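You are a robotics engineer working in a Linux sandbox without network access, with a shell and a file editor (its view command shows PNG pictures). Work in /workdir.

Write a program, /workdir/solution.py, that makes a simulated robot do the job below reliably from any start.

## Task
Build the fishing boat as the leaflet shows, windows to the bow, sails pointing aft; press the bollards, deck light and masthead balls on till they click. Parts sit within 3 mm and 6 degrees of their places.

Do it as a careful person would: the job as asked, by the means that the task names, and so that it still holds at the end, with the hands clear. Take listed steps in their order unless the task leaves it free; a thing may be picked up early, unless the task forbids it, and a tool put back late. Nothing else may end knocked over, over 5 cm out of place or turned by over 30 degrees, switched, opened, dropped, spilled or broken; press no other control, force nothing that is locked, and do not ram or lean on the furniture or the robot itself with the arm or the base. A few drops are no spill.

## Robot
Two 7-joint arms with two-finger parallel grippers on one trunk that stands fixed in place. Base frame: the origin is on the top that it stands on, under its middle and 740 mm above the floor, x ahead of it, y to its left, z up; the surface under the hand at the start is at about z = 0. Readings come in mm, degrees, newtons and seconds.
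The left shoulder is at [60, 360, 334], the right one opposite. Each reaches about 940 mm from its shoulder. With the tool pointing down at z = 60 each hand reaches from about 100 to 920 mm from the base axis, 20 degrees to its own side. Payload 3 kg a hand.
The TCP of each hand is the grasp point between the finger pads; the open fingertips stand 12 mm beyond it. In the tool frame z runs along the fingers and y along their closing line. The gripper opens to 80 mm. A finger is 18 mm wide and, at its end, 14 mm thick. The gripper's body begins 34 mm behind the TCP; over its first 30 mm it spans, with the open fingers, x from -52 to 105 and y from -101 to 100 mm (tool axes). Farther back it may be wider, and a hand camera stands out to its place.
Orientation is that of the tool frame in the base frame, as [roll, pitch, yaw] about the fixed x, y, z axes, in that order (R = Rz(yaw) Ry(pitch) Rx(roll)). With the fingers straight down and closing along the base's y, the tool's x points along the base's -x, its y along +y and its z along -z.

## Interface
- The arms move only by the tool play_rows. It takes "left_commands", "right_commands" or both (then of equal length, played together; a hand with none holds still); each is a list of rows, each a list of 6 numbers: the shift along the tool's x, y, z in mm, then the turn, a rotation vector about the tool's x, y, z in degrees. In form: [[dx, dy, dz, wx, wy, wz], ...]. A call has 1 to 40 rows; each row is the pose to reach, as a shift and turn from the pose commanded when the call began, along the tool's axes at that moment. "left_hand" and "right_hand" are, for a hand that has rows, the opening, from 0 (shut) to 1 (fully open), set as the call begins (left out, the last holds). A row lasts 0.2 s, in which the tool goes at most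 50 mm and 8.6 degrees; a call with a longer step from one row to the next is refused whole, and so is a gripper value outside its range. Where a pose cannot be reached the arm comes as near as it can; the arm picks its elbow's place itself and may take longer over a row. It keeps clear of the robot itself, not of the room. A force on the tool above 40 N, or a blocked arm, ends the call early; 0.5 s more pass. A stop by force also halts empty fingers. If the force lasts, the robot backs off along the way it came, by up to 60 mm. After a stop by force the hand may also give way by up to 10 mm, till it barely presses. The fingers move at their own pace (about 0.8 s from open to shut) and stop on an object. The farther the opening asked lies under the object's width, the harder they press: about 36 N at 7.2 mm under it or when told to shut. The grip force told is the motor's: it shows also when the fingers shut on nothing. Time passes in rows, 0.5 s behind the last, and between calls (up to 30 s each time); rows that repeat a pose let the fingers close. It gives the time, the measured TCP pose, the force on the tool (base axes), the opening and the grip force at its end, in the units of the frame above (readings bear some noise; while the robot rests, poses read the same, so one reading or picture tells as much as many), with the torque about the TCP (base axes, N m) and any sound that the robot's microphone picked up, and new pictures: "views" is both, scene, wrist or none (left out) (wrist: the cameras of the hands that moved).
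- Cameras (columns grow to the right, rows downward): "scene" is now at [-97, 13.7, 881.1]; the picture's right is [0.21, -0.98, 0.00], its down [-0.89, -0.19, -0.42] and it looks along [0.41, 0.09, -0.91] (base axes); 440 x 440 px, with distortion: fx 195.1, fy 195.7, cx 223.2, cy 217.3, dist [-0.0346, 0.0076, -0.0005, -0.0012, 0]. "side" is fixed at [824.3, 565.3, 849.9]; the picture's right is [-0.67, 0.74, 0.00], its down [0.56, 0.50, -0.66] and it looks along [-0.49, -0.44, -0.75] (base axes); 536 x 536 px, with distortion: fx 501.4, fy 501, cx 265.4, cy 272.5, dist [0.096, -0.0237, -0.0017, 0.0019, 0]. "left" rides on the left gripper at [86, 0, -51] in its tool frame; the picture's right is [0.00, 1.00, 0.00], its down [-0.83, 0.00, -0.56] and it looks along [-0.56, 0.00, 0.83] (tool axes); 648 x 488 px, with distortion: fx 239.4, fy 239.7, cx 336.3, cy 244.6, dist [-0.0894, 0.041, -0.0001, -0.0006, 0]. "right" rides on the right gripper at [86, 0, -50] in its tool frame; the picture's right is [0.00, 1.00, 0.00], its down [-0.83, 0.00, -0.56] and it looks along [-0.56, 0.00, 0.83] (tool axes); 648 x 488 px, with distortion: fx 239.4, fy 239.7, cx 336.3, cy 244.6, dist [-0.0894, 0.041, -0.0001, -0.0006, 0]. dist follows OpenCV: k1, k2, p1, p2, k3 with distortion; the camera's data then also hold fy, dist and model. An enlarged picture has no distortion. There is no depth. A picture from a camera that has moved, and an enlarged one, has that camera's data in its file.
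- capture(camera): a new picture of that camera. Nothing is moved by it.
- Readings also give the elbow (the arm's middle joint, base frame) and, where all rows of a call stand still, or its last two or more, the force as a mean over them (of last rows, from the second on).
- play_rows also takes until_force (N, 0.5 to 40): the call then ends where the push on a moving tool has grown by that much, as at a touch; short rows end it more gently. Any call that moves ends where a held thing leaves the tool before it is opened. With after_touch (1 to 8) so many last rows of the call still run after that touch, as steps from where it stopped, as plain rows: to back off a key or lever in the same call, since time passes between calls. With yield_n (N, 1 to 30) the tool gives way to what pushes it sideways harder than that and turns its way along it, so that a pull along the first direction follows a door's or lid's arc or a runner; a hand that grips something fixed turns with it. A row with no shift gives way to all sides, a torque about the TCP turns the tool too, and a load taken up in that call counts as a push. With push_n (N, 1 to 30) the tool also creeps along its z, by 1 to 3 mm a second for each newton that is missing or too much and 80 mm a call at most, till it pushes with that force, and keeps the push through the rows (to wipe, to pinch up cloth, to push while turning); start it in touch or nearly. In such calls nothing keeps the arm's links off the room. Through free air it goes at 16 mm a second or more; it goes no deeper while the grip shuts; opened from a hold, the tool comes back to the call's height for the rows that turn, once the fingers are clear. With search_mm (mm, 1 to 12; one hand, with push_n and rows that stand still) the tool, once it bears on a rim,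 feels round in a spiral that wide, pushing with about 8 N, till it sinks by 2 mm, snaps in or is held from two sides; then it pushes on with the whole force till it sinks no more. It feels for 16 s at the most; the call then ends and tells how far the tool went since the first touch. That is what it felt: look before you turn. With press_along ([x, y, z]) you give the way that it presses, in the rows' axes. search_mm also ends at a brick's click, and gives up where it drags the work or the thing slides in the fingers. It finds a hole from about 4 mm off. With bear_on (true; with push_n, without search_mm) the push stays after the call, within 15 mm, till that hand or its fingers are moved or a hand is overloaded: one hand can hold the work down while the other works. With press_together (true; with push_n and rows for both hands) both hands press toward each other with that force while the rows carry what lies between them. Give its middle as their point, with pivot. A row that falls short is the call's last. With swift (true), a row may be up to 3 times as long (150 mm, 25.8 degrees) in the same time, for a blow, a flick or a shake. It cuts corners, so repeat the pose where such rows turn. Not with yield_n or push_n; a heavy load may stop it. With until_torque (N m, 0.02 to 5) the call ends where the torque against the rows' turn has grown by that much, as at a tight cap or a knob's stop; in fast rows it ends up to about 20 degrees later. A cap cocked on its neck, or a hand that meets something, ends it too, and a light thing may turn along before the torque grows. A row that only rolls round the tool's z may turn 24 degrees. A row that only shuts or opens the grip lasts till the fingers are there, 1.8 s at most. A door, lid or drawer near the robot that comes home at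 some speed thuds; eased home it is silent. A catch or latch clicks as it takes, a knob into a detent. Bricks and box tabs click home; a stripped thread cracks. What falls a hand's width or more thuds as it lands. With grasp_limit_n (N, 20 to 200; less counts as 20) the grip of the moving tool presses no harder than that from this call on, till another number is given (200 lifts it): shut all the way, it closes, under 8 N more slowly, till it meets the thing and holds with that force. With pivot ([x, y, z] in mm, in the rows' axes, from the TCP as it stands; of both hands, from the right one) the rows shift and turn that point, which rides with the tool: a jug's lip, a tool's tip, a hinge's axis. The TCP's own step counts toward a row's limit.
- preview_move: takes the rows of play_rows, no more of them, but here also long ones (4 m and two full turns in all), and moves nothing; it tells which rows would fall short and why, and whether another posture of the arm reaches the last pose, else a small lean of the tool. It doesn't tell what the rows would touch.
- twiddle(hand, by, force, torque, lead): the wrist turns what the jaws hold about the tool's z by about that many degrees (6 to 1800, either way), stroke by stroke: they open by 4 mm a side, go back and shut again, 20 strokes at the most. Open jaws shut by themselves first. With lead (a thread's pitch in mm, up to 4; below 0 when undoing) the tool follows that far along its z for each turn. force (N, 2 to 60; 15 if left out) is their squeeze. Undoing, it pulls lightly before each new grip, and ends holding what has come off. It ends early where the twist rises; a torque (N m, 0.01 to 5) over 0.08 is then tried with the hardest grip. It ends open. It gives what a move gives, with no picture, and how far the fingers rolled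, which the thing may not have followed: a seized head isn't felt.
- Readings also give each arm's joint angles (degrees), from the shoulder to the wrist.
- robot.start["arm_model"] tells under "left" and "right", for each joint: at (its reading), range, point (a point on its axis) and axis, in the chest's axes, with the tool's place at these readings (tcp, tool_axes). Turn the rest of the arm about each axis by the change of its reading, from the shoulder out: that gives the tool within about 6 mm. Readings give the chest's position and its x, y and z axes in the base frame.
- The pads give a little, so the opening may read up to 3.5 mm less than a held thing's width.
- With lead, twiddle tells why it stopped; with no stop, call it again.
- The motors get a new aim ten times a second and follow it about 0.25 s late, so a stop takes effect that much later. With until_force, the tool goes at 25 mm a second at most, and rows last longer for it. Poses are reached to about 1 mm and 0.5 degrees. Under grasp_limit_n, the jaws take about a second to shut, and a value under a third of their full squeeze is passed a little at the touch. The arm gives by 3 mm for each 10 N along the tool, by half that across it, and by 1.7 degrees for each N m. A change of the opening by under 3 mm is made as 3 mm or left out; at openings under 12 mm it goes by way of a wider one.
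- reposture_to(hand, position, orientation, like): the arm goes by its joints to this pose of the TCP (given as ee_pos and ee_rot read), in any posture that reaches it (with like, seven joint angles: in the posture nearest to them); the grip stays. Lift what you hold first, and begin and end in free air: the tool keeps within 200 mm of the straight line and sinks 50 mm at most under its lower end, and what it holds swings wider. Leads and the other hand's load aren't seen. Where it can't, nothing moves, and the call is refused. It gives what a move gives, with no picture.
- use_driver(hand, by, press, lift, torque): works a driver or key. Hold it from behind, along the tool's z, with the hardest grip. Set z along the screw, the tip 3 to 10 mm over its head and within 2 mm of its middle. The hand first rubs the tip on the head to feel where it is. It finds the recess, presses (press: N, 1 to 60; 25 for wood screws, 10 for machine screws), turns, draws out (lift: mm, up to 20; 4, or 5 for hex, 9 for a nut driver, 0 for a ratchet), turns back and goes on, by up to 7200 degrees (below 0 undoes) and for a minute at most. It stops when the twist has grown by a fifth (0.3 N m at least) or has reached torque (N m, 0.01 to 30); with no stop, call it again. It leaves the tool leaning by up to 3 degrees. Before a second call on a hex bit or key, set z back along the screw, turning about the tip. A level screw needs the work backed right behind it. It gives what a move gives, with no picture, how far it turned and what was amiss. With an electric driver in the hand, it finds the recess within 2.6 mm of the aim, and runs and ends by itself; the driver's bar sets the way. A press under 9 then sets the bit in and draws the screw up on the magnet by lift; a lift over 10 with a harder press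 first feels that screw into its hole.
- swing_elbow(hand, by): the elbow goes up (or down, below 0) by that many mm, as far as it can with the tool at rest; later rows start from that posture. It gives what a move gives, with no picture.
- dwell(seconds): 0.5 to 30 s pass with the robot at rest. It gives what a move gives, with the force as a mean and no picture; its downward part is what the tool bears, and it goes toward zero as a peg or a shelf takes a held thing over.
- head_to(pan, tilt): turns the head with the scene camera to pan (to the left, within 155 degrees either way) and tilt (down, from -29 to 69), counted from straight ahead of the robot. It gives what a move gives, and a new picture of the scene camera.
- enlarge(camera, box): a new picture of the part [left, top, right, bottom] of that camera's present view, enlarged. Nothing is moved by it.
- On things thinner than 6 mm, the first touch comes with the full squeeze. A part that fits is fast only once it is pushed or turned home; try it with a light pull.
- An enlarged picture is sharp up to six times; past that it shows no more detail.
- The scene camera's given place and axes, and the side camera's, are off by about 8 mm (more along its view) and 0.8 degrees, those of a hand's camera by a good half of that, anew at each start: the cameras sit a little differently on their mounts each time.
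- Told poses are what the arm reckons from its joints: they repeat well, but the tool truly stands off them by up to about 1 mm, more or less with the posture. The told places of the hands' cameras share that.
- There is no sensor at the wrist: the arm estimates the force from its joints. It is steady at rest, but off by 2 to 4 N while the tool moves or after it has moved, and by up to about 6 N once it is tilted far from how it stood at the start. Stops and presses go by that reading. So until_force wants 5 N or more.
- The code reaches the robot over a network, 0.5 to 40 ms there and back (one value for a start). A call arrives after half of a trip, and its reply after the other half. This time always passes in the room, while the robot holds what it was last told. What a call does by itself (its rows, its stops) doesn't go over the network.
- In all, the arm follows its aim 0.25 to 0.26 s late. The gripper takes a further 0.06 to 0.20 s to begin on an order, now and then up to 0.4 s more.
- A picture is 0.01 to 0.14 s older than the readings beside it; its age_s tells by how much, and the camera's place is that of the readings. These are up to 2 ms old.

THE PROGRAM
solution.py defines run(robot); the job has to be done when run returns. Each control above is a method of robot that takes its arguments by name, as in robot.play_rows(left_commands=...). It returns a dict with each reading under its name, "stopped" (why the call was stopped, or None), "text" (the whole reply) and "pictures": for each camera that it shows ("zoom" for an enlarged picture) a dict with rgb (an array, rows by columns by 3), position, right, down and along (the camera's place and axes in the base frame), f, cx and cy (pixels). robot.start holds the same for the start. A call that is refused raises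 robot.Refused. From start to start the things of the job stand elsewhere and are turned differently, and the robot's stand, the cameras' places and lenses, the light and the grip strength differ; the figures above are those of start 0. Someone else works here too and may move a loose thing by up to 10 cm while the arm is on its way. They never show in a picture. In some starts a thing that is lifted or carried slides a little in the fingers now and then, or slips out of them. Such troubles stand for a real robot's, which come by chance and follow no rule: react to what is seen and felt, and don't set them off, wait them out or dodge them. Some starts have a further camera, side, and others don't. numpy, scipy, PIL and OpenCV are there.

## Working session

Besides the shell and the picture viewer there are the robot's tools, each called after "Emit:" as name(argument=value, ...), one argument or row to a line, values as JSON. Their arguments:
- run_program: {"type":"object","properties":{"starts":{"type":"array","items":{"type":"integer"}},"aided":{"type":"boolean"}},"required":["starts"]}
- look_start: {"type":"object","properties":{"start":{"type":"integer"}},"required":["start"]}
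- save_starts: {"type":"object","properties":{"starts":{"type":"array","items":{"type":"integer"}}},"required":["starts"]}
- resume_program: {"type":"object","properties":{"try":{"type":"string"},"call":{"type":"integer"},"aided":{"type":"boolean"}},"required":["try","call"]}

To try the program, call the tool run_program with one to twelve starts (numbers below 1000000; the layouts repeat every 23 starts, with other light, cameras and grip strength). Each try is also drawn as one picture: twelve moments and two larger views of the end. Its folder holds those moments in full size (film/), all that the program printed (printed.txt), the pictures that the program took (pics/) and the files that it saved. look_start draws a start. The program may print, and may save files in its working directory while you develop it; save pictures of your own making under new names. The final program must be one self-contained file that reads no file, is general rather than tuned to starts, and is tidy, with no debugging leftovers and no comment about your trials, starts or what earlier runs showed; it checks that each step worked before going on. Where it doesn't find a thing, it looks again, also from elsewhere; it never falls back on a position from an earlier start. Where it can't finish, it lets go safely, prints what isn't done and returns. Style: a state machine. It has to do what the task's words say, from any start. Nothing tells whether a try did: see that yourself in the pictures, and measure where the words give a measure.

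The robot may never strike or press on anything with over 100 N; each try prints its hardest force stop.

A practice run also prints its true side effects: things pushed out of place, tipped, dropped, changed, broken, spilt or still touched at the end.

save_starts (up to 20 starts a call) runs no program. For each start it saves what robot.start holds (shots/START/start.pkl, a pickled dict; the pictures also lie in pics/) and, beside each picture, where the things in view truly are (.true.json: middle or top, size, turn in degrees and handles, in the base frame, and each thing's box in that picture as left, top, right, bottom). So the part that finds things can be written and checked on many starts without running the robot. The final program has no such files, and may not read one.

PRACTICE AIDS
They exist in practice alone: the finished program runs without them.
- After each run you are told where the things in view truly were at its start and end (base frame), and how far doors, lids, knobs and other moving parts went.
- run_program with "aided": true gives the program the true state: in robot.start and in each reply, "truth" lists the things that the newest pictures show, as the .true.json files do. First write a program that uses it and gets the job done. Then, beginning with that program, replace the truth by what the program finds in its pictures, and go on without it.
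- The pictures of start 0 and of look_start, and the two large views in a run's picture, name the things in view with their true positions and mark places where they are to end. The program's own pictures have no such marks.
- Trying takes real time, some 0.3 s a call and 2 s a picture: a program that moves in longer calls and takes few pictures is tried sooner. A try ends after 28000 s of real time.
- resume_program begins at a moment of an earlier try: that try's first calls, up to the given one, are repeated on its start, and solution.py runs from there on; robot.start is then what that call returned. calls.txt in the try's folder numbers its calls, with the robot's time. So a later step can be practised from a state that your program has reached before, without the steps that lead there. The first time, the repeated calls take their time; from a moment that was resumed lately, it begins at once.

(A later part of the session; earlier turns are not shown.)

```bash
cd /workdir && cat src/h_hand.py && cat src/d_kit.py
```

```text
# ---------------------------------------------------------------- moving and looking

NARROWEST_VIEW = 36.0       # the radius that an enlarged picture covers at least
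STANDSTILL = [[0.0] * 6]
PRESS_STEP = 1.4            # adds about 3 N against something hard


class Trouble(Exception):
    """Something did not go as planned."""


class Blocked(Trouble):
    """A move could not be planned, was refused, or did not arrive."""


class Slipped(Trouble):
    """The held part has left the fingers, or twisted between them."""


class Hand:
    """One arm with its gripper and camera. Every reply of the robot keeps the world's postures up to date."""

    def __init__(self, robot, world, arm):
        self.robot, self.world, self.arm, self.name = robot, world, arm, arm.name
        self.correction = np.eye(4)     # from the camera's pose as told to its true one
        self.green = TABLE_GREEN        # the table's colour in its latest pictures
        self.load = None                # the part held
        self.grip = None                # the tool's pose in that part's axes
        self.first_grip = None          # the same, before the part could sag or slide
        self.held_width = 0.0           # the opening just after it was gripped
        self.clicked = False            # whether a click was heard since
        self.way_out = -np.inf          # while the fingers are among things: the height to go straight back to
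        self.lean = 0.0                 # how far from upright that way is
        self.idle_force = np.zeros(3)   # what the force reads with nothing touched
        self.note(robot.start)
        self.mount = inverse(self.pose) @ View(robot.start["pictures"][self.name]).told
        self.lens = robot.start["pictures"][self.name]

    def note(self, reply):
        self.force = np.array(reply[f"{self.name}_ft_force"], float)
        self.clicked |= any(word in str(reply.get("heard")) for word in ("snap", "click"))
        turn = Rotation.from_euler("xyz", reply[f"{self.name}_ee_rot"], degrees=True)
        self.stand(frame(reply[f"{self.name}_ee_pos"], rotation=turn.as_matrix()))
        self.world.postures[self.arm] = np.array(reply[f"{self.name}_joint angles"], float)
        self.world.openings[self.arm] = float(reply[f"{self.name}_grip_width"])
        if self.load and self.opening < self.held_width - 3.5:
            raise Slipped(f"a part slipped in the {self.name} hand")
        return reply

    def stand(self, pose):
        self.pose = pose
        if self.load:
            self.load.put(pose @ inverse(self.grip))

    @property
    def opening(self):
        return self.world.openings[self.arm]

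    def call(self, control, **arguments):
        try:
            return getattr(self.robot, control)(**arguments)
        except self.robot.Refused as refusal:
            raise Blocked(str(refusal)) from refusal

    def spheres(self):
        """The arm with what it holds."""
        points = carry(inverse(self.grip), self.load.shape.surface(16)) if self.load else []
        held = np.array([(TOOL, point, 1, 0, 5, 0) for point in points], SPHERE)
        return np.concatenate([self.arm.opened(self.opening), held])

    def stands_at(self, posture):
        return np.abs(posture - self.world.postures[self.arm]).max() < 5 and gap(self.pose, self.arm.tool(posture)) < 2

    def travel(self, posture):
        """Goes to a posture along a route that keeps clear of the world, and by another where the robot refuses."""
        if self.stands_at(posture):
            return
        for _ in range(4):
            route = Router(self.world, self.arm, posture, self.spheres(), [self.load]).find()
            if route is None:
                break
            if all(self.swing(goal) for goal in route):
                return
        raise Blocked(f"no free way for the {self.name} arm")

    def swing(self, goal):
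        """Goes straight in the joints, by stages; tells whether the robot took them all."""
        start = self.world.postures[self.arm]
        line = np.linspace(start, goal, 2 + int(np.abs(goal - start)[:6].max() / 12.5))[1:]
        while len(line):
            stages = dict.fromkeys(min(stage, len(line) - 1) for stage in (3, 1, 5))
            taken = next((stage for stage in stages if self.reposture(line[stage])), None)
            if taken is None and not self.creep(line[0]):
                self.world.refused[self.arm].append(line[0])
                return False
            line = line[(taken or 0) + 1:]
        return True

    def creep(self, q):
        """Follows the tool's path to a posture near by in rows, which may come closer to the robot's own body."""
        start = self.world.postures[self.arm]
        count = 1 + int(np.abs(q - start) @ np.maximum(LEVERS / 30, 0.125))
        rows = [six_of(inverse(self.arm.tool(start)) @ self.arm.tool(stop)).tolist()
                for stop in np.linspace(start, q, min(count, 40) + 1)[1:]]
        self.play(rows, until_force=15)
        return gap(self.pose, self.arm.tool(q)) < 4

    def reposture(self, q):
        """Goes to a posture near by; tells whether the robot took it."""
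        pose, before = self.arm.tool(q), self.world.postures[self.arm]
        orientation = Rotation.from_matrix(pose[:3, :3]).as_euler("xyz", degrees=True)
        try:
            reply = self.robot.reposture_to(hand=self.name, position=pose[:3, 3].tolist(),
                                            orientation=orientation.tolist(), like=q.tolist())
        except self.robot.Refused:
            return False
        self.world.trails[self.arm] = [*self.world.trails[self.arm][-5:], before]
        self.note(reply)
        if gap(self.pose, pose) > 8:
            self.world.refused[self.arm].append(q)
            raise Blocked(f"the {self.name} arm stopped on its way: {reply['stopped']}")
        return True

    def rows(self, goal, step):
        way = inverse(self.pose) @ goal
        whole = np.r_[way[:3, 3], spin_of(way)]
        count = math.ceil(max(np.linalg.norm(whole[:3]) / step, np.linalg.norm(whole[3:]) / 6, 1))
        return np.linspace(0, whole, min(count, 40) + 1)[1:].tolist()

    def play(self, rows, opening=None, **options):
        options[f"{self.name}_commands"] = rows
        if opening is not None:
            options[f"{self.name}_hand"] = float(np.clip(opening / 80, 0, 1))
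        return self.note(self.call("play_rows", **options))

    def glide(self, goal, step=20.0, opening=None, **options):
        """Goes in a straight line, `step` mm a row; tells whether it arrived."""
        stopped = self.play(self.rows(goal, step), opening, **options)["stopped"]
        return gap(self.pose, goal) < (2 if stopped else 5)

    def dive(self, lean=0.0):
        """Notes from where it is going down among things."""
        self.way_out, self.lean = self.pose[2, 3], lean

    def grasp(self, part, pose, hold):
        """Shuts the fingers on a part that lies at that pose; tells whether they hold something of its width."""
        astray = six_of(inverse(pose @ hold["stance"]) @ self.pose)
        self.play(STANDSTILL, 0)
        if not -4.5 < self.opening - hold["width"] < 3:
            return False
        self.grip = self.first_grip = hold["grip"] @ nudge(astray * [1, 0, 1, 0, 1, 0])
        self.load, self.held_width, self.clicked = part, self.opening, False
        self.stand(self.pose)
        return True

    def still_holds(self):
        """Lets the fingers shut after a slip; tells whether the part has only twisted between them."""
        self.held_width = 0.0
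        self.play(STANDSTILL, 0)
        self.held_width = self.opening
        return self.opening > 1.2

    def release(self, opening):
        self.load = None
        self.play(STANDSTILL, opening)

    def let_go(self, opening, pose, parent=None):
        """Leaves the held part at that pose, and goes straight up to the height that it came from."""
        self.load.put(pose, parent)
        self.release(opening)
        self.withdraw()

    def withdraw(self, **options):
        """Goes straight up out from among things; tells whether it got there."""
        rise = self.way_out - self.pose[2, 3]
        free = rise < 1 or self.glide(raised(self.pose, rise, self.lean), 12, **options)
        self.way_out = -np.inf
        return free

    def tare(self):
        """Notes what the force reads after a free move downwards."""
        self.idle_force = self.force

    def jog(self, shift):
        self.play([[*(shift @ self.pose[:3, :3]), 0.0, 0.0, 0.0]])

    def press(self, force, travel):
        """Pushes down by small steps till it hears a click, reaches that force or has sunk that far; then eases off.

        It gives way to the sideways force that comes from the arm's bending.
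        """
        start = aim = self.pose[2, 3]
        for _ in range(26):
            push = self.force - self.idle_force
            if self.clicked or push[2] > force or start - self.pose[2, 3] > travel:
                break
            self.jog([*(0.15 * push[:2]), -PRESS_STEP])
            aim -= PRESS_STEP
        self.jog(0.8 * max(self.pose[2, 3] - aim, 0) * UP)

    def look(self, points=None, margin=0.0):
        """A picture: the camera's whole view, or the part of it that shows base-frame points with a margin."""
        if points is None:
            picture = self.call("capture", camera=self.name)["pictures"][self.name]
        else:
            whole, points = View(self.lens), np.atleast_2d(points)
            whole.pose = self.pose @ self.mount @ self.correction
            ways = circle(1, 0, count=4) @ whole.pose[:3, :3].T
            pixels = whole.project(np.r_[(points[:, None] + margin * ways).reshape(-1, 3),
                                         points.mean(0) + NARROWEST_VIEW * ways])
            size = whole.size * np.clip(np.max(np.ptp(pixels, axis=0) / whole.size), 1 / 6, 1)
            corner = np.clip((pixels.min(0) + pixels.max(0) - size) / 2, 0, whole.size - size)
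            box = np.r_[corner, corner + size].round().astype(int).tolist()
            picture = self.call("enlarge", camera=self.name, box=box)["pictures"]["zoom"]
        view = View(picture, self.correction)
        view.tool = view.told @ inverse(self.mount)
        view.robot = [self.world.beads(self.arm, False), self.world.beads(self.world.other(self.arm)),
                      (PALM, view.tool), *((FINGER, view.tool @ pose) for pose in finger_poses(self.opening))]
        self.stand(view.tool)
        return view.balance(self.green)

# ---------------------------------------------------------------- the kit, and the leaflet's steps
# A part's own axes: z up from its underside, x towards the bow once it is fitted.

DECK = 62.0
DECK_WIDTHS = [(-180.8, 41.2), (-160, 44.9), (-140, 48.05), (-120, 50.55), (-100, 52.65), (-80, 54.3), (-60, 55.4),
               (-40, 56.1), (-20, 56.45), (0, 56.5), (20, 56.2), (40, 55.2), (60, 53.35), (80, 50.3), (100, 45.5),
               (120, 38.75), (140, 29.8), (160, 18.1), (170, 11.2), (182.6, 1.5)]
DECK_EDGE = np.array(DECK_WIDTHS + [(x, -y) for x, y in DECK_WIDTHS[::-1]])
RAIL_EDGE = DECK_EDGE * [1.009, 1.0] + np.sign(DECK_EDGE) * [0.0, 1.8]
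WINCH_PEG, FORE_SOCKET, HOLD = 140.6, 102.6, 31.6                           # places along the hull
SQUARE_POST, ROUND_POST, AFT_SOCKET, STERN_PEGS = -43, -90, -135.6, -164.6
RACK_TOP = 12.0
# The turns in which a part can rest on a table.
STANDS, UPENDED, LIES, ON_STERN = (0, 0, 0), (180, 0, 0), (0, 90, 0), (0, -90, 0)
ON_PORT, ON_STARBOARD, ON_LEECH = (-90, 0, 0), (90, 0, 0), (0, -119, 0)
BOX_WAYS = (STANDS, LIES, UPENDED, ON_PORT)


def peg(radius, bottom, top, x=0.0, y=0.0):
    return lathe([(radius, bottom), (radius, top - 0.9), (radius - 0.9, top)], x, y)


def hull_shape():
    solids = [lathe([(10.5, DECK), (10.5, 85)], FORE_SOCKET), lathe([(10.5, DECK), (10.5, 97)], AFT_SOCKET),
              peg(4, DECK, 80, WINCH_PEG), peg(4, DECK, 120, ROUND_POST), block(8, 8, DECK, 126, SQUARE_POST),
              peg(2.95, 126, 136, SQUARE_POST), peg(3, DECK, 71, STERN_PEGS, 26), peg(3, DECK, 71, STERN_PEGS, -26),
              block(79.6, 54, DECK, 69.5, HOLD)]
    marks = [circle(5.4, 85, FORE_SOCKET), circle(5.4, 97, AFT_SOCKET), prism(DECK_EDGE, 0, DECK)[1],
             prism(RAIL_EDGE, 0, DECK)[1], *(rectangle(34.4, 46.5, 69.5, HOLD + x) for x in (19, -19))]
    return Shape(solids, marks, [prism(RAIL_EDGE, 0, DECK), block(230, 110, 0, 10)])


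def rack_shape():
    sockets = [lathe([(11, RACK_TOP), (11, 37)], x, 35) for x in (75, -75)]
    pegs = [lathe([(4.5, RACK_TOP), (4.5, 62)], x, -35) for x in (75, -40)]
    return Shape([block(210, 119.4, 0, RACK_TOP - 0.6), *sockets], plain=pegs, step=2)


def wheelhouse_shape():
    sides = [rectangle(15.6, 13, y, 9, 20)[:, [0, 2, 1]] for y in (23, -23)]
    front = [rectangle(11.5, 13, 20, y, 20)[:, [2, 0, 1]] for y in (-13.6, 0, 13.6)]
    return Shape([block(40, 46, 0, 32)], [rectangle(8.9, 8.9, 32), *sides, *front])


def rigged_mast_shape(bottom, top):
    """A mast's head over the sleeve of a sail, which reaches from `bottom` to `top`."""
    return Shape([lathe([(8, bottom), (8, top)]), peg(5, top, 130), peg(2.9, 130, 139.6)], [circle(6.3, top)], step=0.5)


@dataclass
class Side:
    """Where the pads can bear on a part."""

    axes: np.ndarray        # y runs across the part
    width: float
    length: float           # along x; 0 if it is round
    heights: tuple          # the range along z in which the pads find a hold
    holds: tuple            # the heights at which to grip it, the best first
    bite: float = 4.5       # how much of that range the pads have to cover


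@dataclass(eq=False)
class Kind:
    """What parts of one make share."""

    shape: Shape
    colours: tuple = ()             # its main colour first
    period: float = 0.0             # a turn that leaves it looking the same; 0: it is round
    widths: tuple = ()              # between the fingers along its y and its x; just one if they grip it by a round
    holds: tuple = ()               # heights at which to grip it, the best first
    grippable: tuple = (0, 0)       # the heights between which the pads find a hold
    skews: tuple = (0,)             # by how much the fingers may be turned round it
    clicks: bool = False
    pegged: bool = True             # a peg or socket keeps it upright on the boat
    ways: tuple = (STANDS, LIES, UPENDED)   # how it can rest on a table, the likeliest first
    edgewise: tuple = ()            # further sides, to take it by when it lies flat
    flip: tuple = ()                # the turn about its middle that swaps its ends, if their outlines are alike
    tokens: tuple = ()              # spots of another colour that tell those ends apart: (middle, outward normal)

    @property
    def swivels(self):
        """Whether it can turn on its peg and in the fingers, although it matters how it is turned."""
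        return self.period > 0 and len(self.widths) == 1

    def flipped(self, pose):
        return pose @ frame(self.shape.middle, rotation=spin(self.flip)) @ frame(-self.shape.middle)

    def sides(self):
        (width, length), height = (*self.widths, 0)[:2], self.shape.high[2]
        sides = [*(Side(frame(yaw=skew), width, length, self.grippable, self.holds) for skew in self.skews),
                 Side(frame(yaw=90), length, width, self.grippable, self.holds),
                 Side(frame(height / 2 * UP, rotation=spin(ON_STARBOARD)), height, 0, (-2.5, 2.5), (2.5,))]
        return tuple(side for side in sides if 0 < side.width <= 72)

    def rests(self):
        """For each of its ways, once it has settled: (pose with its middle over the origin, period)."""
        rests = []
        for way in self.ways:
            poses = [frame(rotation=spin([0, slope, 0]) @ spin(way)) @ frame(-self.shape.middle)
                     for slope in span(20 * (way != STANDS), 0.5)]
            poses = [shifted(pose, -carry(pose, self.shape.corners)[:, 2].min() * UP) for pose in poses]
            rests.append((min(poses, key=lambda pose: carry(pose, self.shape.middle)[2]),
                          self.period if way in (STANDS, UPENDED) else 360))
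        return rests


def lamp(colour):
    return Kind(Shape([lathe([(6.5, 0), (6.5, 12.4), (3.8, 16.7)])], step=0.6), (colour,),
                widths=(13,), holds=(10.5,), grippable=(0, 12))


def sail(colour, height, foot, head, holds):
    web = plate([(-7, 6), (-foot, 7), head, (-7, height - 2)], -1.5, 1.5)
    x, z = head
    by_head = Side(frame([(8 + x) / 2, 0, 0], 90), 8 - x, 0, (z - 5, z + 5), (z,), bite=10)
    return Kind(Shape([lathe([(8, 0), (8, height)]), web], [circle(6.3, height)]), (colour,), 360, (16,), holds,
                (0, height), (0, 22, -22), ways=(ON_PORT, ON_STARBOARD, ON_LEECH), edgewise=(by_head,))


def fish_load(colour):
    corner = circle(1.8, 0, count=12)[:4, :2] + [14.1, 20]
    outline = np.concatenate([corner, corner[::-1] * [-1, 1], -corner, corner[::-1] * [1, -1]])
    return Kind(Shape([prism(outline, 0, 24)], [rectangle(28.6, 40.3, 24)]), (colour, "white"), 180,
                (44, 32), (19, 22), (0, 24), pegged=False, ways=BOX_WAYS,
                flip=UPENDED, tokens=[((x, 0, 20), UP) for x in (-9, 0, 9)])


HULL = Kind(hull_shape(), ("wood", "white", "black"), 360)
RACK = Kind(rack_shape(), ("wood", "white"), 360)
LEAFLET = Kind(Shape([plate([(0, 0), (153, 262), (156, 260), (4, 0)], -213, 213)],
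                     plain=[plate([(4, 0), (156, 260), (200, 0)], -213, 213)], step=4, grain=6), ("white",), 360)
WINCH = Kind(Shape([lathe([(11, 0), (11, 3)]), lathe([(10.9, 3), (10.9, 19)]), lathe([(11, 19), (11, 22)])],
                   [circle(5.15, 22)]), ("moss", "wood", "black"),
             widths=(22,), holds=(13, 16), grippable=(0, 22), ways=(STANDS, LIES), flip=UPENDED)
BOLLARD = Kind(Shape([lathe([(6.4, 0), (6.4, 8.3)]), lathe([(6.4, 8.3), (7.5, 15.4), (5.8, 17), (1.5, 18.2)])],
                     step=0.6),
               ("black",), widths=(15,), holds=(11, 13), grippable=(0, 16), clicks=True)
DECKHOUSE = Kind(Shape([block(89.6, 53.6, 0, 26)], [rectangle(9, 9, 26, x) for x in (23.5, -23.5)]), ("white",),
                 180, (54, 90), (20, 25), (0, 26), ways=BOX_WAYS, flip=UPENDED)
SMOKESTACK = Kind(Shape([lathe([(12.4, 0), (12.4, 46)]), lathe([(12.6, 27.4), (12.6, 37.6)])], [circle(4.8, 46)]),
                  ("black", "white"), widths=(25,), holds=(34, 40), grippable=(0, 46))
WHEELHOUSE = Kind(wheelhouse_shape(), ("gold", "black"), 360, (46, 40), (22, 28), (0, 32),
                  ways=(*BOX_WAYS, ON_STARBOARD, ON_STERN), flip=(0, 0, 180),
                  tokens=(*(((20, y, 20), (1, 0, 0)) for y in (-13.6, 0, 13.6)),
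                          *(((9, 23 * side, 20), (0, side, 0)) for side in (1, -1))))
ROOF = Kind(Shape([block(45.4, 57.4, 0, 7.8), *(peg(2.6, 7.8, 15, 0, y) for y in (20.5, -20.5))],
                  [rectangle(8.9, 8.9, 7.8)]), ("red",), 180, (58, 46), (9,), (0, 8), ways=(STANDS, UPENDED),
            flip=UPENDED, tokens=[((0, y, 14), UP) for y in (20.5, -20.5)])
DECK_LIGHT = Kind(Shape([lathe([(8, 0), (8, 14.2), (6.7, 17), (5, 19), (1.5, 20)])], [circle(4, 0)], step=0.6),
                  ("gold",), widths=(16,), holds=(11, 13), grippable=(0, 15), clicks=True, ways=(LIES, STANDS))
MAST = Kind(Shape([peg(5, 18.2, 130), peg(2.9, 130, 139.6)], plain=[lathe([(5, 0), (5, 18.2)])]),
            ("wood", "black"), widths=(10,), holds=(112, 122), grippable=(0, 130), ways=(LIES, STANDS),
            flip=UPENDED, tokens=[(5 * way + 14 * UP, way) for way in circle(1, 0, count=4)])
COLLAR = Kind(Shape([peg(9.6, 0, 15.8)], [circle(6.3, 15.8)], step=0.6), ("gold", "black"),
              widths=(19,), holds=(10,), grippable=(0, 16), ways=(STANDS, LIES), flip=UPENDED)
ORANGE_SAIL = sail("orange", 85, 78, (-43, 71), (76, 82))
WHITE_SAIL = sail("white", 72, 56, (-31, 59.5), (66, 72))
BALL = Kind(Shape([lathe([(7.4, 0), (7.4, 10.4), (5.7, 14.2), (2, 16.5)])], step=0.6), ("blue",),
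            widths=(15,), holds=(10,), grippable=(0, 12), clicks=True)


@dataclass(eq=False)
class Step:
    """A part and its seat on the hull."""

    name: str
    kind: Kind
    seat: tuple                     # (x, y, z) of the part's underside, in the hull's axes
    slide: float                    # how far above its seat it meets the peg or socket
    racked: tuple = None            # where on the rack it is kept, for those that are
    on: "Step" = None               # the part that it is set on, if that is not the hull
    early: tuple = (0,)             # how far above its seat it may be let go, to slide down by itself


CABIN_ROOF = Step("cabin roof", ROOF, (SQUARE_POST, 0, 120), 16)
FORE_MAST = Step("fore mast", MAST, (FORE_SOCKET, 0, DECK), 23, (75, 35, RACK_TOP))
AFT_MAST = Step("aft mast", MAST, (AFT_SOCKET, 0, DECK), 35, (-75, 35, RACK_TOP))
STEPS = [
    Step("winch drum", WINCH, (WINCH_PEG, 0, DECK), 18),
    Step("port bollard", BOLLARD, (STERN_PEGS, 26, DECK), 9),
    Step("starboard bollard", BOLLARD, (STERN_PEGS, -26, DECK), 9),
    Step("orange fish load", fish_load("orange"), (HOLD + 19, 0, DECK), 7.5),
    Step("teal fish load", fish_load("teal"), (HOLD - 19, 0, DECK), 7.5),
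    Step("deckhouse", DECKHOUSE, ((SQUARE_POST + ROUND_POST) / 2, 0, DECK), 74),
    Step("smokestack", SMOKESTACK, (ROUND_POST, 0, 88), 32),
    Step("wheelhouse", WHEELHOUSE, (SQUARE_POST, 0, 88), 48),
    CABIN_ROOF,
    Step("deck light", DECK_LIGHT, (SQUARE_POST, 0, 128), 8),
    Step("red side lamp", lamp("red"), (SQUARE_POST, 20.5, 128), 7, on=CABIN_ROOF),
    Step("green side lamp", lamp("green"), (SQUARE_POST, -20.5, 128), 7, on=CABIN_ROOF),
    FORE_MAST,
    AFT_MAST,
    Step("mast collar", COLLAR, (FORE_SOCKET, 0, 85), 117, on=FORE_MAST, early=(0, 15, 30, 45, 60, 75)),
    Step("orange sail", ORANGE_SAIL, (FORE_SOCKET, 0, 101), 101, (75, -35, RACK_TOP), FORE_MAST),
    Step("white sail", WHITE_SAIL, (AFT_SOCKET, 0, 97), 105, (-40, -35, RACK_TOP), AFT_MAST, (0, 3, 6, 10)),
    Step("fore masthead ball", BALL, (FORE_SOCKET, 0, 192), 10, on=FORE_MAST),
    Step("aft masthead ball", BALL, (AFT_SOCKET, 0, 192), 10, on=AFT_MAST),
]


@functools.cache
def boat_shape(steps):
    """The hull with the parts of those steps in their seats."""
    pieces = [(HULL.shape, 0), *((step.kind.shape, step.seat) for step in steps)]
    return Shape(*([points + seat for shape, seat in pieces for points in shape.makeup[k]] for k in range(3)))
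```

```bash
cd /workdir && cat dev/seg.sh; bash dev/seg.sh 34_73 755 800 | cut -c1-220 | head -90
```

```text
#!/bin/bash
# seg.sh RUN_START from to : compact log lines between two call numbers
d=$(ls -d /workdir/runs/$(printf %03d ${1%_*})_start${1#*_}); python3 - "$d/log.txt" $2 $3 "$4" <<'PY'
import sys,re
f,a,b,pat=sys.argv[1],int(sys.argv[2]),int(sys.argv[3]),sys.argv[4]
for l in open(f):
    m=re.match(r'\s*\[(\d+)\]',l)
    if m and a<=int(m[1])<=b and not re.search('examine|ringed|find:|track:|settle',l) and (not pat or re.search(pat,l)):
        l=re.sub(r'-?0\.0\b(?!\d)','0',l); l=re.sub(r'\s+',' ',l).replace('until_force','uf').replace('-0. ','0 ').replace(' 0. ',' 0 '); l=re.sub(r' \d+\.\ds ?$','',l)
        print(l.strip()[:175])
PY
[755] r rows1 [-0.1 -0.2 1.4 0 0. 0 ] -> [255.8, 153.3, 275.8] F [-0.9, -0.2, 0] w 0 19.6
[756] r rows1 [ 0.1 -0.1 1.4 0 0. 0 ] -> [255.8, 153.6, 274.5] F [-1.1, -0.1, 1.4] w 0 20.3
[757] r rows1 [ 0 -0.1 1.4 0 0. 0 ] -> [255.9, 153.7, 273.1] F [-0.3, 0.5, 2.5] w 0 19.6
[758] r rows1 [ 0.1 -0.2 1.4 0 0. 0 ] -> [256.7, 153.5, 271.8] F [-1.3, -1.2, 0.4] w 0 19.6
[759] r rows1 [0.1 0.1 1.4 0 0. 0 ] -> [256.7, 153.7, 270.6] F [-1.8, -0.6, 2.4] w 0 20
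[760] r rows1 [0 0 -0.4 0 0. 0 ] -> [256.7, 153.7, 270.7] F [-1.9, -0.6, 2.4] w 0 20.1
[761] r rows3 [ 0 -0.1 -32.4 0 0. 0 ] -> [256.8, 154.1, 303.4] F [-0.6, 0.5, -0.3] w 0 19.8
[761] == check aft masthead ball t=1102
[761] == push_home aft masthead ball t=1102
[763] r rows1 [0. 0 0. 0 0. 0.] right_hand=0 -> [256.3, 152.9, 348.2] F [-1.3, -1.0, 0.3] w 0 20.2
[765] r rows15 [-0.8 0.2 72.3 0 0. 0 ] uf=7 -> [255.3, 153.6, 276.6] F [-1.1, -0.1, 1.0] w 0 19.9
[766] r rows1 [0. 0 1.4 0 0. 0 ] -> [255.3, 153.6, 275.3] F [-1.7, 1.5, 1.4] w 0 19.6
[767] r rows1 [-0.2 -0.2 1.4 0 0. 0 ] -> [255.3, 153.4, 273.4] F [-1.0, 0.9, 1.8] w 0 19.4
[768] r rows1 [-0.1 -0.1 1.4 0 0. 0 ] -> [255.1, 153.5, 272.5] F [-0.4, -1.7, 2.9] w 0 20
[769] r rows1 [0.2 0.2 1.4 0 0. 0 ] -> [255.3, 153.5, 270.8] F [-1.6, 0.1, 2.6] w 0 20
[770] r rows1 [-0.1 0 1.4 0 0. 0 ] -> [255.1, 153.5, 269.9] F [-1.5, -0.6, 1.9] w 0 20.4
[771] r rows1 [0 0.1 1.4 0 0. 0 ] -> [255.3, 153.5, 267.9] F [-0.1, 1.5, 0.6] w 0 19.6
[772] r rows1 [ 0 -0.3 1.4 0 0. 0 ] -> [255.1, 153.5, 266.7] F [-0.4, -0.2, 0.7] w 0 20
[773] r rows1 [ 0.1 0 1.4 0 0. 0 ] -> [255.2, 153.6, 265.4] F [-1.1, -0.5, 1.6] w 0 19.7
[774] r rows1 [0. 0.1 1.4 0 0. 0 ] -> [255.1, 153.5, 264.2] F [-1.1, -1.0, 2.1] w 0 20.2
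[775] r rows1 [0.1 0.1 1.4 0 0. 0 ] -> [255.1, 153.6, 262.0] F [0, -0.1, 0.7] w 0 19.8
[776] r rows1 [0. 0 0. 0 0. 0.] -> [255.1, 153.7, 262.3] F [-0.1, -0.1, 0.8] w 0 19.7
[777] r rows8 [ 0 -0.1 -85.7 0 0. 0 ] -> [255.2, 153.2, 348.2] F [1.0, 0.2, -1.9] w 0 19.6
[777] == check aft masthead ball t=1118
[777] == plan aft masthead ball t=1118
[777] transfer: right cost 1.9 (pick 1.6 place 0.2) w15/27 grip [-0.1 -0.1 14. ] tilt 1 slant 0/1 q [ 57. 1. 12. 119. 0 60. 38.] -> [ 66. 4. 3. 126. 0 49. 23.] z 206 idle 0
[777] == approach aft masthead ball t=1118
[779] r rows1 [0. 0 0. 0 0. 0.] right_hand=0.34 -> [255.6, 153.0, 322.3] F [-2.1, -0.9, 0.6] w 27.2 0
[781] identify: [330.7 217.2 12. ] r8 STRANGER
[782] find_again: None
[782] == search aft masthead ball t=1123
[782] next_target: [250. 130. 0.] missing ['aft masthead ball']
[785] identify: [303.9 263.1 12. ] r17 STRANGER
[785] == search aft masthead ball t=1125
[785] next_target: [240. 80. 0.] missing ['aft masthead ball']
[788] identify: [284.3 329.8 12. ] r31 STRANGER
[788] == search aft masthead ball t=1127
[788] next_target: [260. 180. 0.] missing ['aft masthead ball']
[791] measure_fitted: 1 cover 0.56 share 0.15 off [-0.01, -0.04, 0] [0, 0, 0]
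[791] == search aft masthead ball t=1130
[791] next_target: [230. 30. 0.] missing ['aft masthead ball']
[794] identify: [341.1 341.1 12. ] r18
[795] identify: [366. 344.2 24. ] r11 STRANGER
[795] == search aft masthead ball t=1132
[795] == plan aft masthead ball t=1132
[795] transfer: NONE
[795] transfer: ASIDE fore masthead ball right cost 5.6 (pick 4.9 place 0.6) w15/28 grip [-4.7 0 13.7][0, 0, 0, 0, 0, 4] tilt 0 slant 0/0 q [70. 55. -2. 71. 2. 54. 71.] -> [ 4
[795] transfer: right cost 1.4 (pick 1.1 place 0.3) w15/27 grip [ 0 0. 14.] tilt 0 slant 0/0 q [ 39. 13. 0 146. 0 21. 55.] -> [ 68. 5. 1. 125. 0 51. 83.] z 206 idle 0
[795] == approach aft masthead ball t=1132
[798] r rows1 [0. 0 0. 0 0. 0.] right_hand=0.36 -> [344.3, 340.6, 89.1] F [0.2, -2.2, 1.2] w 27.2 0.1
[800] find_again: None
[800] == search aft masthead ball t=1147
[800] next_target: [390. 340. 0.] missing ['aft masthead ball']
```

```bash
cd /workdir && bash dev/seg.sh 34_73 718 752 | cut -c1-200; cat dev/ev.py | head -70
```

```text
[720] measure_grip: [0, 0, 0.4, 0, 0, 0] share 0.65 0.79 part (253.49 150.28 243.16 | yaw 166.4 lean 0.6)
[720] == sight aft masthead ball t=1068
[721] r rows3 [-25. 0 -0.2 0 0. 0 ] uf=10 -> [229.5, 155.3, 256.5] F [0.7, -0.6, -1.8] w 14.0 26.1
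[723] measure_seat: (255.37 152.63 191.92 | yaw -103.7 lean 1.3) hull (222.47 18.22 -0.05 | yaw -103.7 lean 0)
[723] == aim aft masthead ball t=1070
[724] r rows6 [26.1 -3.7 37.9 -1.1 -0.9 0 ] uf=14 -> [256.0, 153.4, 218.6] F [0.7, 0.3, 1.2] w 14.0 25.8
[725] measure_grip: [0, 0, 0, 0, 0, 0] share 0.79 0.79 part (255.07 153.06 204.54 | yaw 166.3 lean 0.9)
[725] == press aft masthead ball t=1073
[726] r rows8 [ 0.1 0.1 10.7 0 0. 0 ] uf=7 -> [256.2, 153.2, 208.2] F [-1.3, -0.1, 2.5] w 14.0 26.1
[727] r rows1 [-0.3 0.1 1.4 0 0. 0 ] -> [256.3, 153.3, 208.0] F [-1.3, -0.3, 5.2] w 14.0 25.9
[728] r rows1 [-0.2 0.1 1.4 0 0. 0 ] -> [255.7, 153.4, 208.0] F [-1.4, -0.7, 7.6] w 14.0 25.9
[729] r rows1 [-0.3 0.2 1.4 0 0. 0 ] -> [256.1, 153.3, 207.9] F [-1.7, -0.5, 8.9] w 14.0 25.4
[730] r rows1 [-0.3 0.2 1.4 0 0. 0 ] -> [255.6, 153.4, 207.8] F [-0.6, -0.7, 10.2] w 14.0 26.3
[731] r rows1 [-0.1 0.2 1.4 0 0. 0 ] -> [255.1, 153.8, 207.4] F [-1.2, -1.3, 13.0] w 14.0 25.7
[732] r rows1 [-0.1 0.1 -5. 0 0. 0 ] -> [254.8, 152.9, 207.8] F [-2.5, -1.0, 3.8] w 14.0 26.1
[733] measure_grip: [0, 0, 0.1, 0, 0, 0] share 0.63 0.63 part (253.73 152.45 194.06 | yaw 166.4 lean 1.2)
[734] r rows1 [-0.4 0.3 1.4 0 0. 0 ] -> [254.5, 153.3, 207.7] F [-2.1, -1.5, 4.8] w 14.0 26.2
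[735] r rows1 [-0.3 0.3 1.4 0 0. 0 ] -> [253.9, 152.9, 207.5] F [-0.5, 0.2, 6.0] w 14.0 25.7
[736] r rows1 [-0.2 0 1.4 0 0. 0 ] -> [254.4, 153.3, 207.4] F [-0.1, -0.5, 10.9] w 14.0 25.6
[737] r rows1 [-0.1 0.1 1.4 0 0. 0 ] -> [253.9, 152.9, 207.0] F [0.2, -0.7, 12.7] w 14.0 25.6
[738] r rows1 [0 0.1 1.4 0 0. 0 ] -> [253.7, 153.5, 205.6] F [-0.2, 0.1, 13.9] w 14.0 25.8
[739] r rows1 [-0.1 0 1.4 0 0. 0 ] -> [254.1, 153.7, 205.3] F [-1.9, -0.4, 17.0] w 14.0 26.0
[740] r rows1 [-0.3 0.2 1.4 0 0. 0 ] -> [253.5, 153.1, 202.6] F [-1.7, 0, 13.5] w 14.0 26.1
[741] r rows1 [-0.1 0.1 -3.8 0 0. 0 ] -> [253.2, 152.3, 202.5] F [-2.0, 0.8, 4.8] w 14.0 26.5
[742] measure_grip: [0, 0, 5.3, 0, 0, 0] share 0.06 0.63 part (252.38 152.23 194.20 | yaw 166.4 lean 1.1)
[742] == let_go aft masthead ball t=1086
[743] r rows1 [0. 0 0. 0 0. 0.] right_hand=0.28 -> [253.2, 152.3, 202.8] F [-2.0, 1.3, -1.4] w 22.0 0
[744] r rows5 [ -0.8 1. -53.5 0 0. 0 ] -> [253.1, 151.7, 253.7] F [0.2, 0.9, -1.3] w 22.0 0
[744] == check aft masthead ball t=1089
[745] measure_fitted: 1 cover 0.74 share 0.33 off [-2.81, 0.28, 4.83] [-0.3, -1.3, 0]
[745] == push_home aft masthead ball t=1089
[747] r rows1 [0. 0 0. 0 0. 0.] right_hand=0 -> [255.8, 153.0, 303.1] F [-1.9, -1.1, -2.7] w 0 20.1
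[749] r rows15 [-0.4 0.1 72.8 0 0. 0 ] uf=7 -> [255.6, 152.9, 284.1] F [-1.6, -0.6, -1.4] w 0 19.9 stopped in row 6 (right hand): the force on the tool changed by as much as w
[750] r rows1 [0. 0 1.4 0 0. 0 ] -> [255.7, 153.0, 282.8] F [-1.7, -0.6, -0.2] w 0 19.8
[751] r rows1 [0 0 1.4 0 0. 0 ] -> [255.6, 153.0, 281.4] F [-1.9, 0.8, 1.5] w 0 19.4
[752] r rows1 [-0.1 -0.2 1.4 0 0. 0 ] -> [255.6, 153.2, 279.8] F [0, 0.2, 1.5] w 0 19.5
# offline access to the looks of a run: looks(RUN) -> events; stage(e) -> (builder, hand, view) as at that look
import sys,io,os,collections; A=sys.argv[1:]; sys.argv=['x']; exec(open('/workdir/dev/replay.py').read().split("if __name__")[0])
LOG=io.StringIO()
class R: n=0; t=0; f=None
REC=R
calls_of=functools.cache(calls_of)
def runs(*specs): return [f'{int(d.split("/")[-1][:3])}_{d.split("start")[-1]}' for s in specs for d in sorted(glob.glob(f'/workdir/runs/{int(s.split("_")[0]):03d}_start{(s+"_*").split("_")[1]}'))]
@functools.cache
def looks(run):
    f=open(rundir(run)+'/events.pkl','rb'); out=[]
    while True:
        try: out.append(dict(pickle.load(f),run=run))
        except EOFError: return out
def at(run,call): return next(e for e in looks(run) if e['call']==call)
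@functools.cache
def builder(run):
    F=Fake(run); F.by={c[0]:c for c in F.c}; b=Builder(F); b.fake=F; return b
class One:
    Refused=Exception
    def __init__(s,r): s.r=r
    def __getattr__(s,n): return lambda **k:s.r
def stage(e):
    b=builder(e['run']); W=b.world; by=restore(W,e); b.by=by
    for h in b.hands.values():
        d=e['hands'][h.name]; h.correction,h.mount,h.green=(np.array(d[k]) for k in('correction','mount','green'))
        h.load=by.get(d['load']); h.grip=None if d['grip'] is None else np.array(d['grip']); W.postures[h.arm]=np.array(d['q']); W.openings[h.arm]=e['open'][h.name]
    b.todo=[s for s in STEPS if s.name not in e['done']]; b.scout.tumbled={s.kind for s in STEPS if s.name in e['tumbled']}
    h=next(h for h in b.hands.values() if h.name==e['by']); r=with_pics(e['run'],e['call'],b.fake.by[e['call']][3])
    h.robot=One(r); h.pose=np.eye(4)
    v=_look(h,*(() if h.name in r['pictures'] else (np.array([0.,0,200]),50))).balance(e['green']); v.call=e['call']
    return b,h,v
def truth_at(run,call):
    c=[c for c in calls_of(run) if c[0]<=call and isinstance(c[3],dict) and c[3].get('truth')]; return c[-1][3]['truth']
def crop(v,shape,poses,S=300,label='',grow=.62):
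    px=v.project(carry(poses[0],shape.corners)); c=(px.min(0)+px.max(0))/2; r=np.ptp(px,axis=0).max()*grow; sc=min(S/2/r,6)
    im=draw(v,[(shape,p) for p in poses],sc)
    im=cv2.getRectSubPix(im,(S,S),tuple((c*sc).tolist())); cv2.putText(im,label,(3,14),0,.45,(255,255,0),1); return im
def sheet(ims,cols,path='/workdir/v/a.png'):
    ims=list(ims)
    while len(ims)%cols: ims.append(0*ims[0])
    cv2.imwrite(path,np.vstack([np.hstack(ims[i:i+cols]) for i in range(0,len(ims),cols)]))
```

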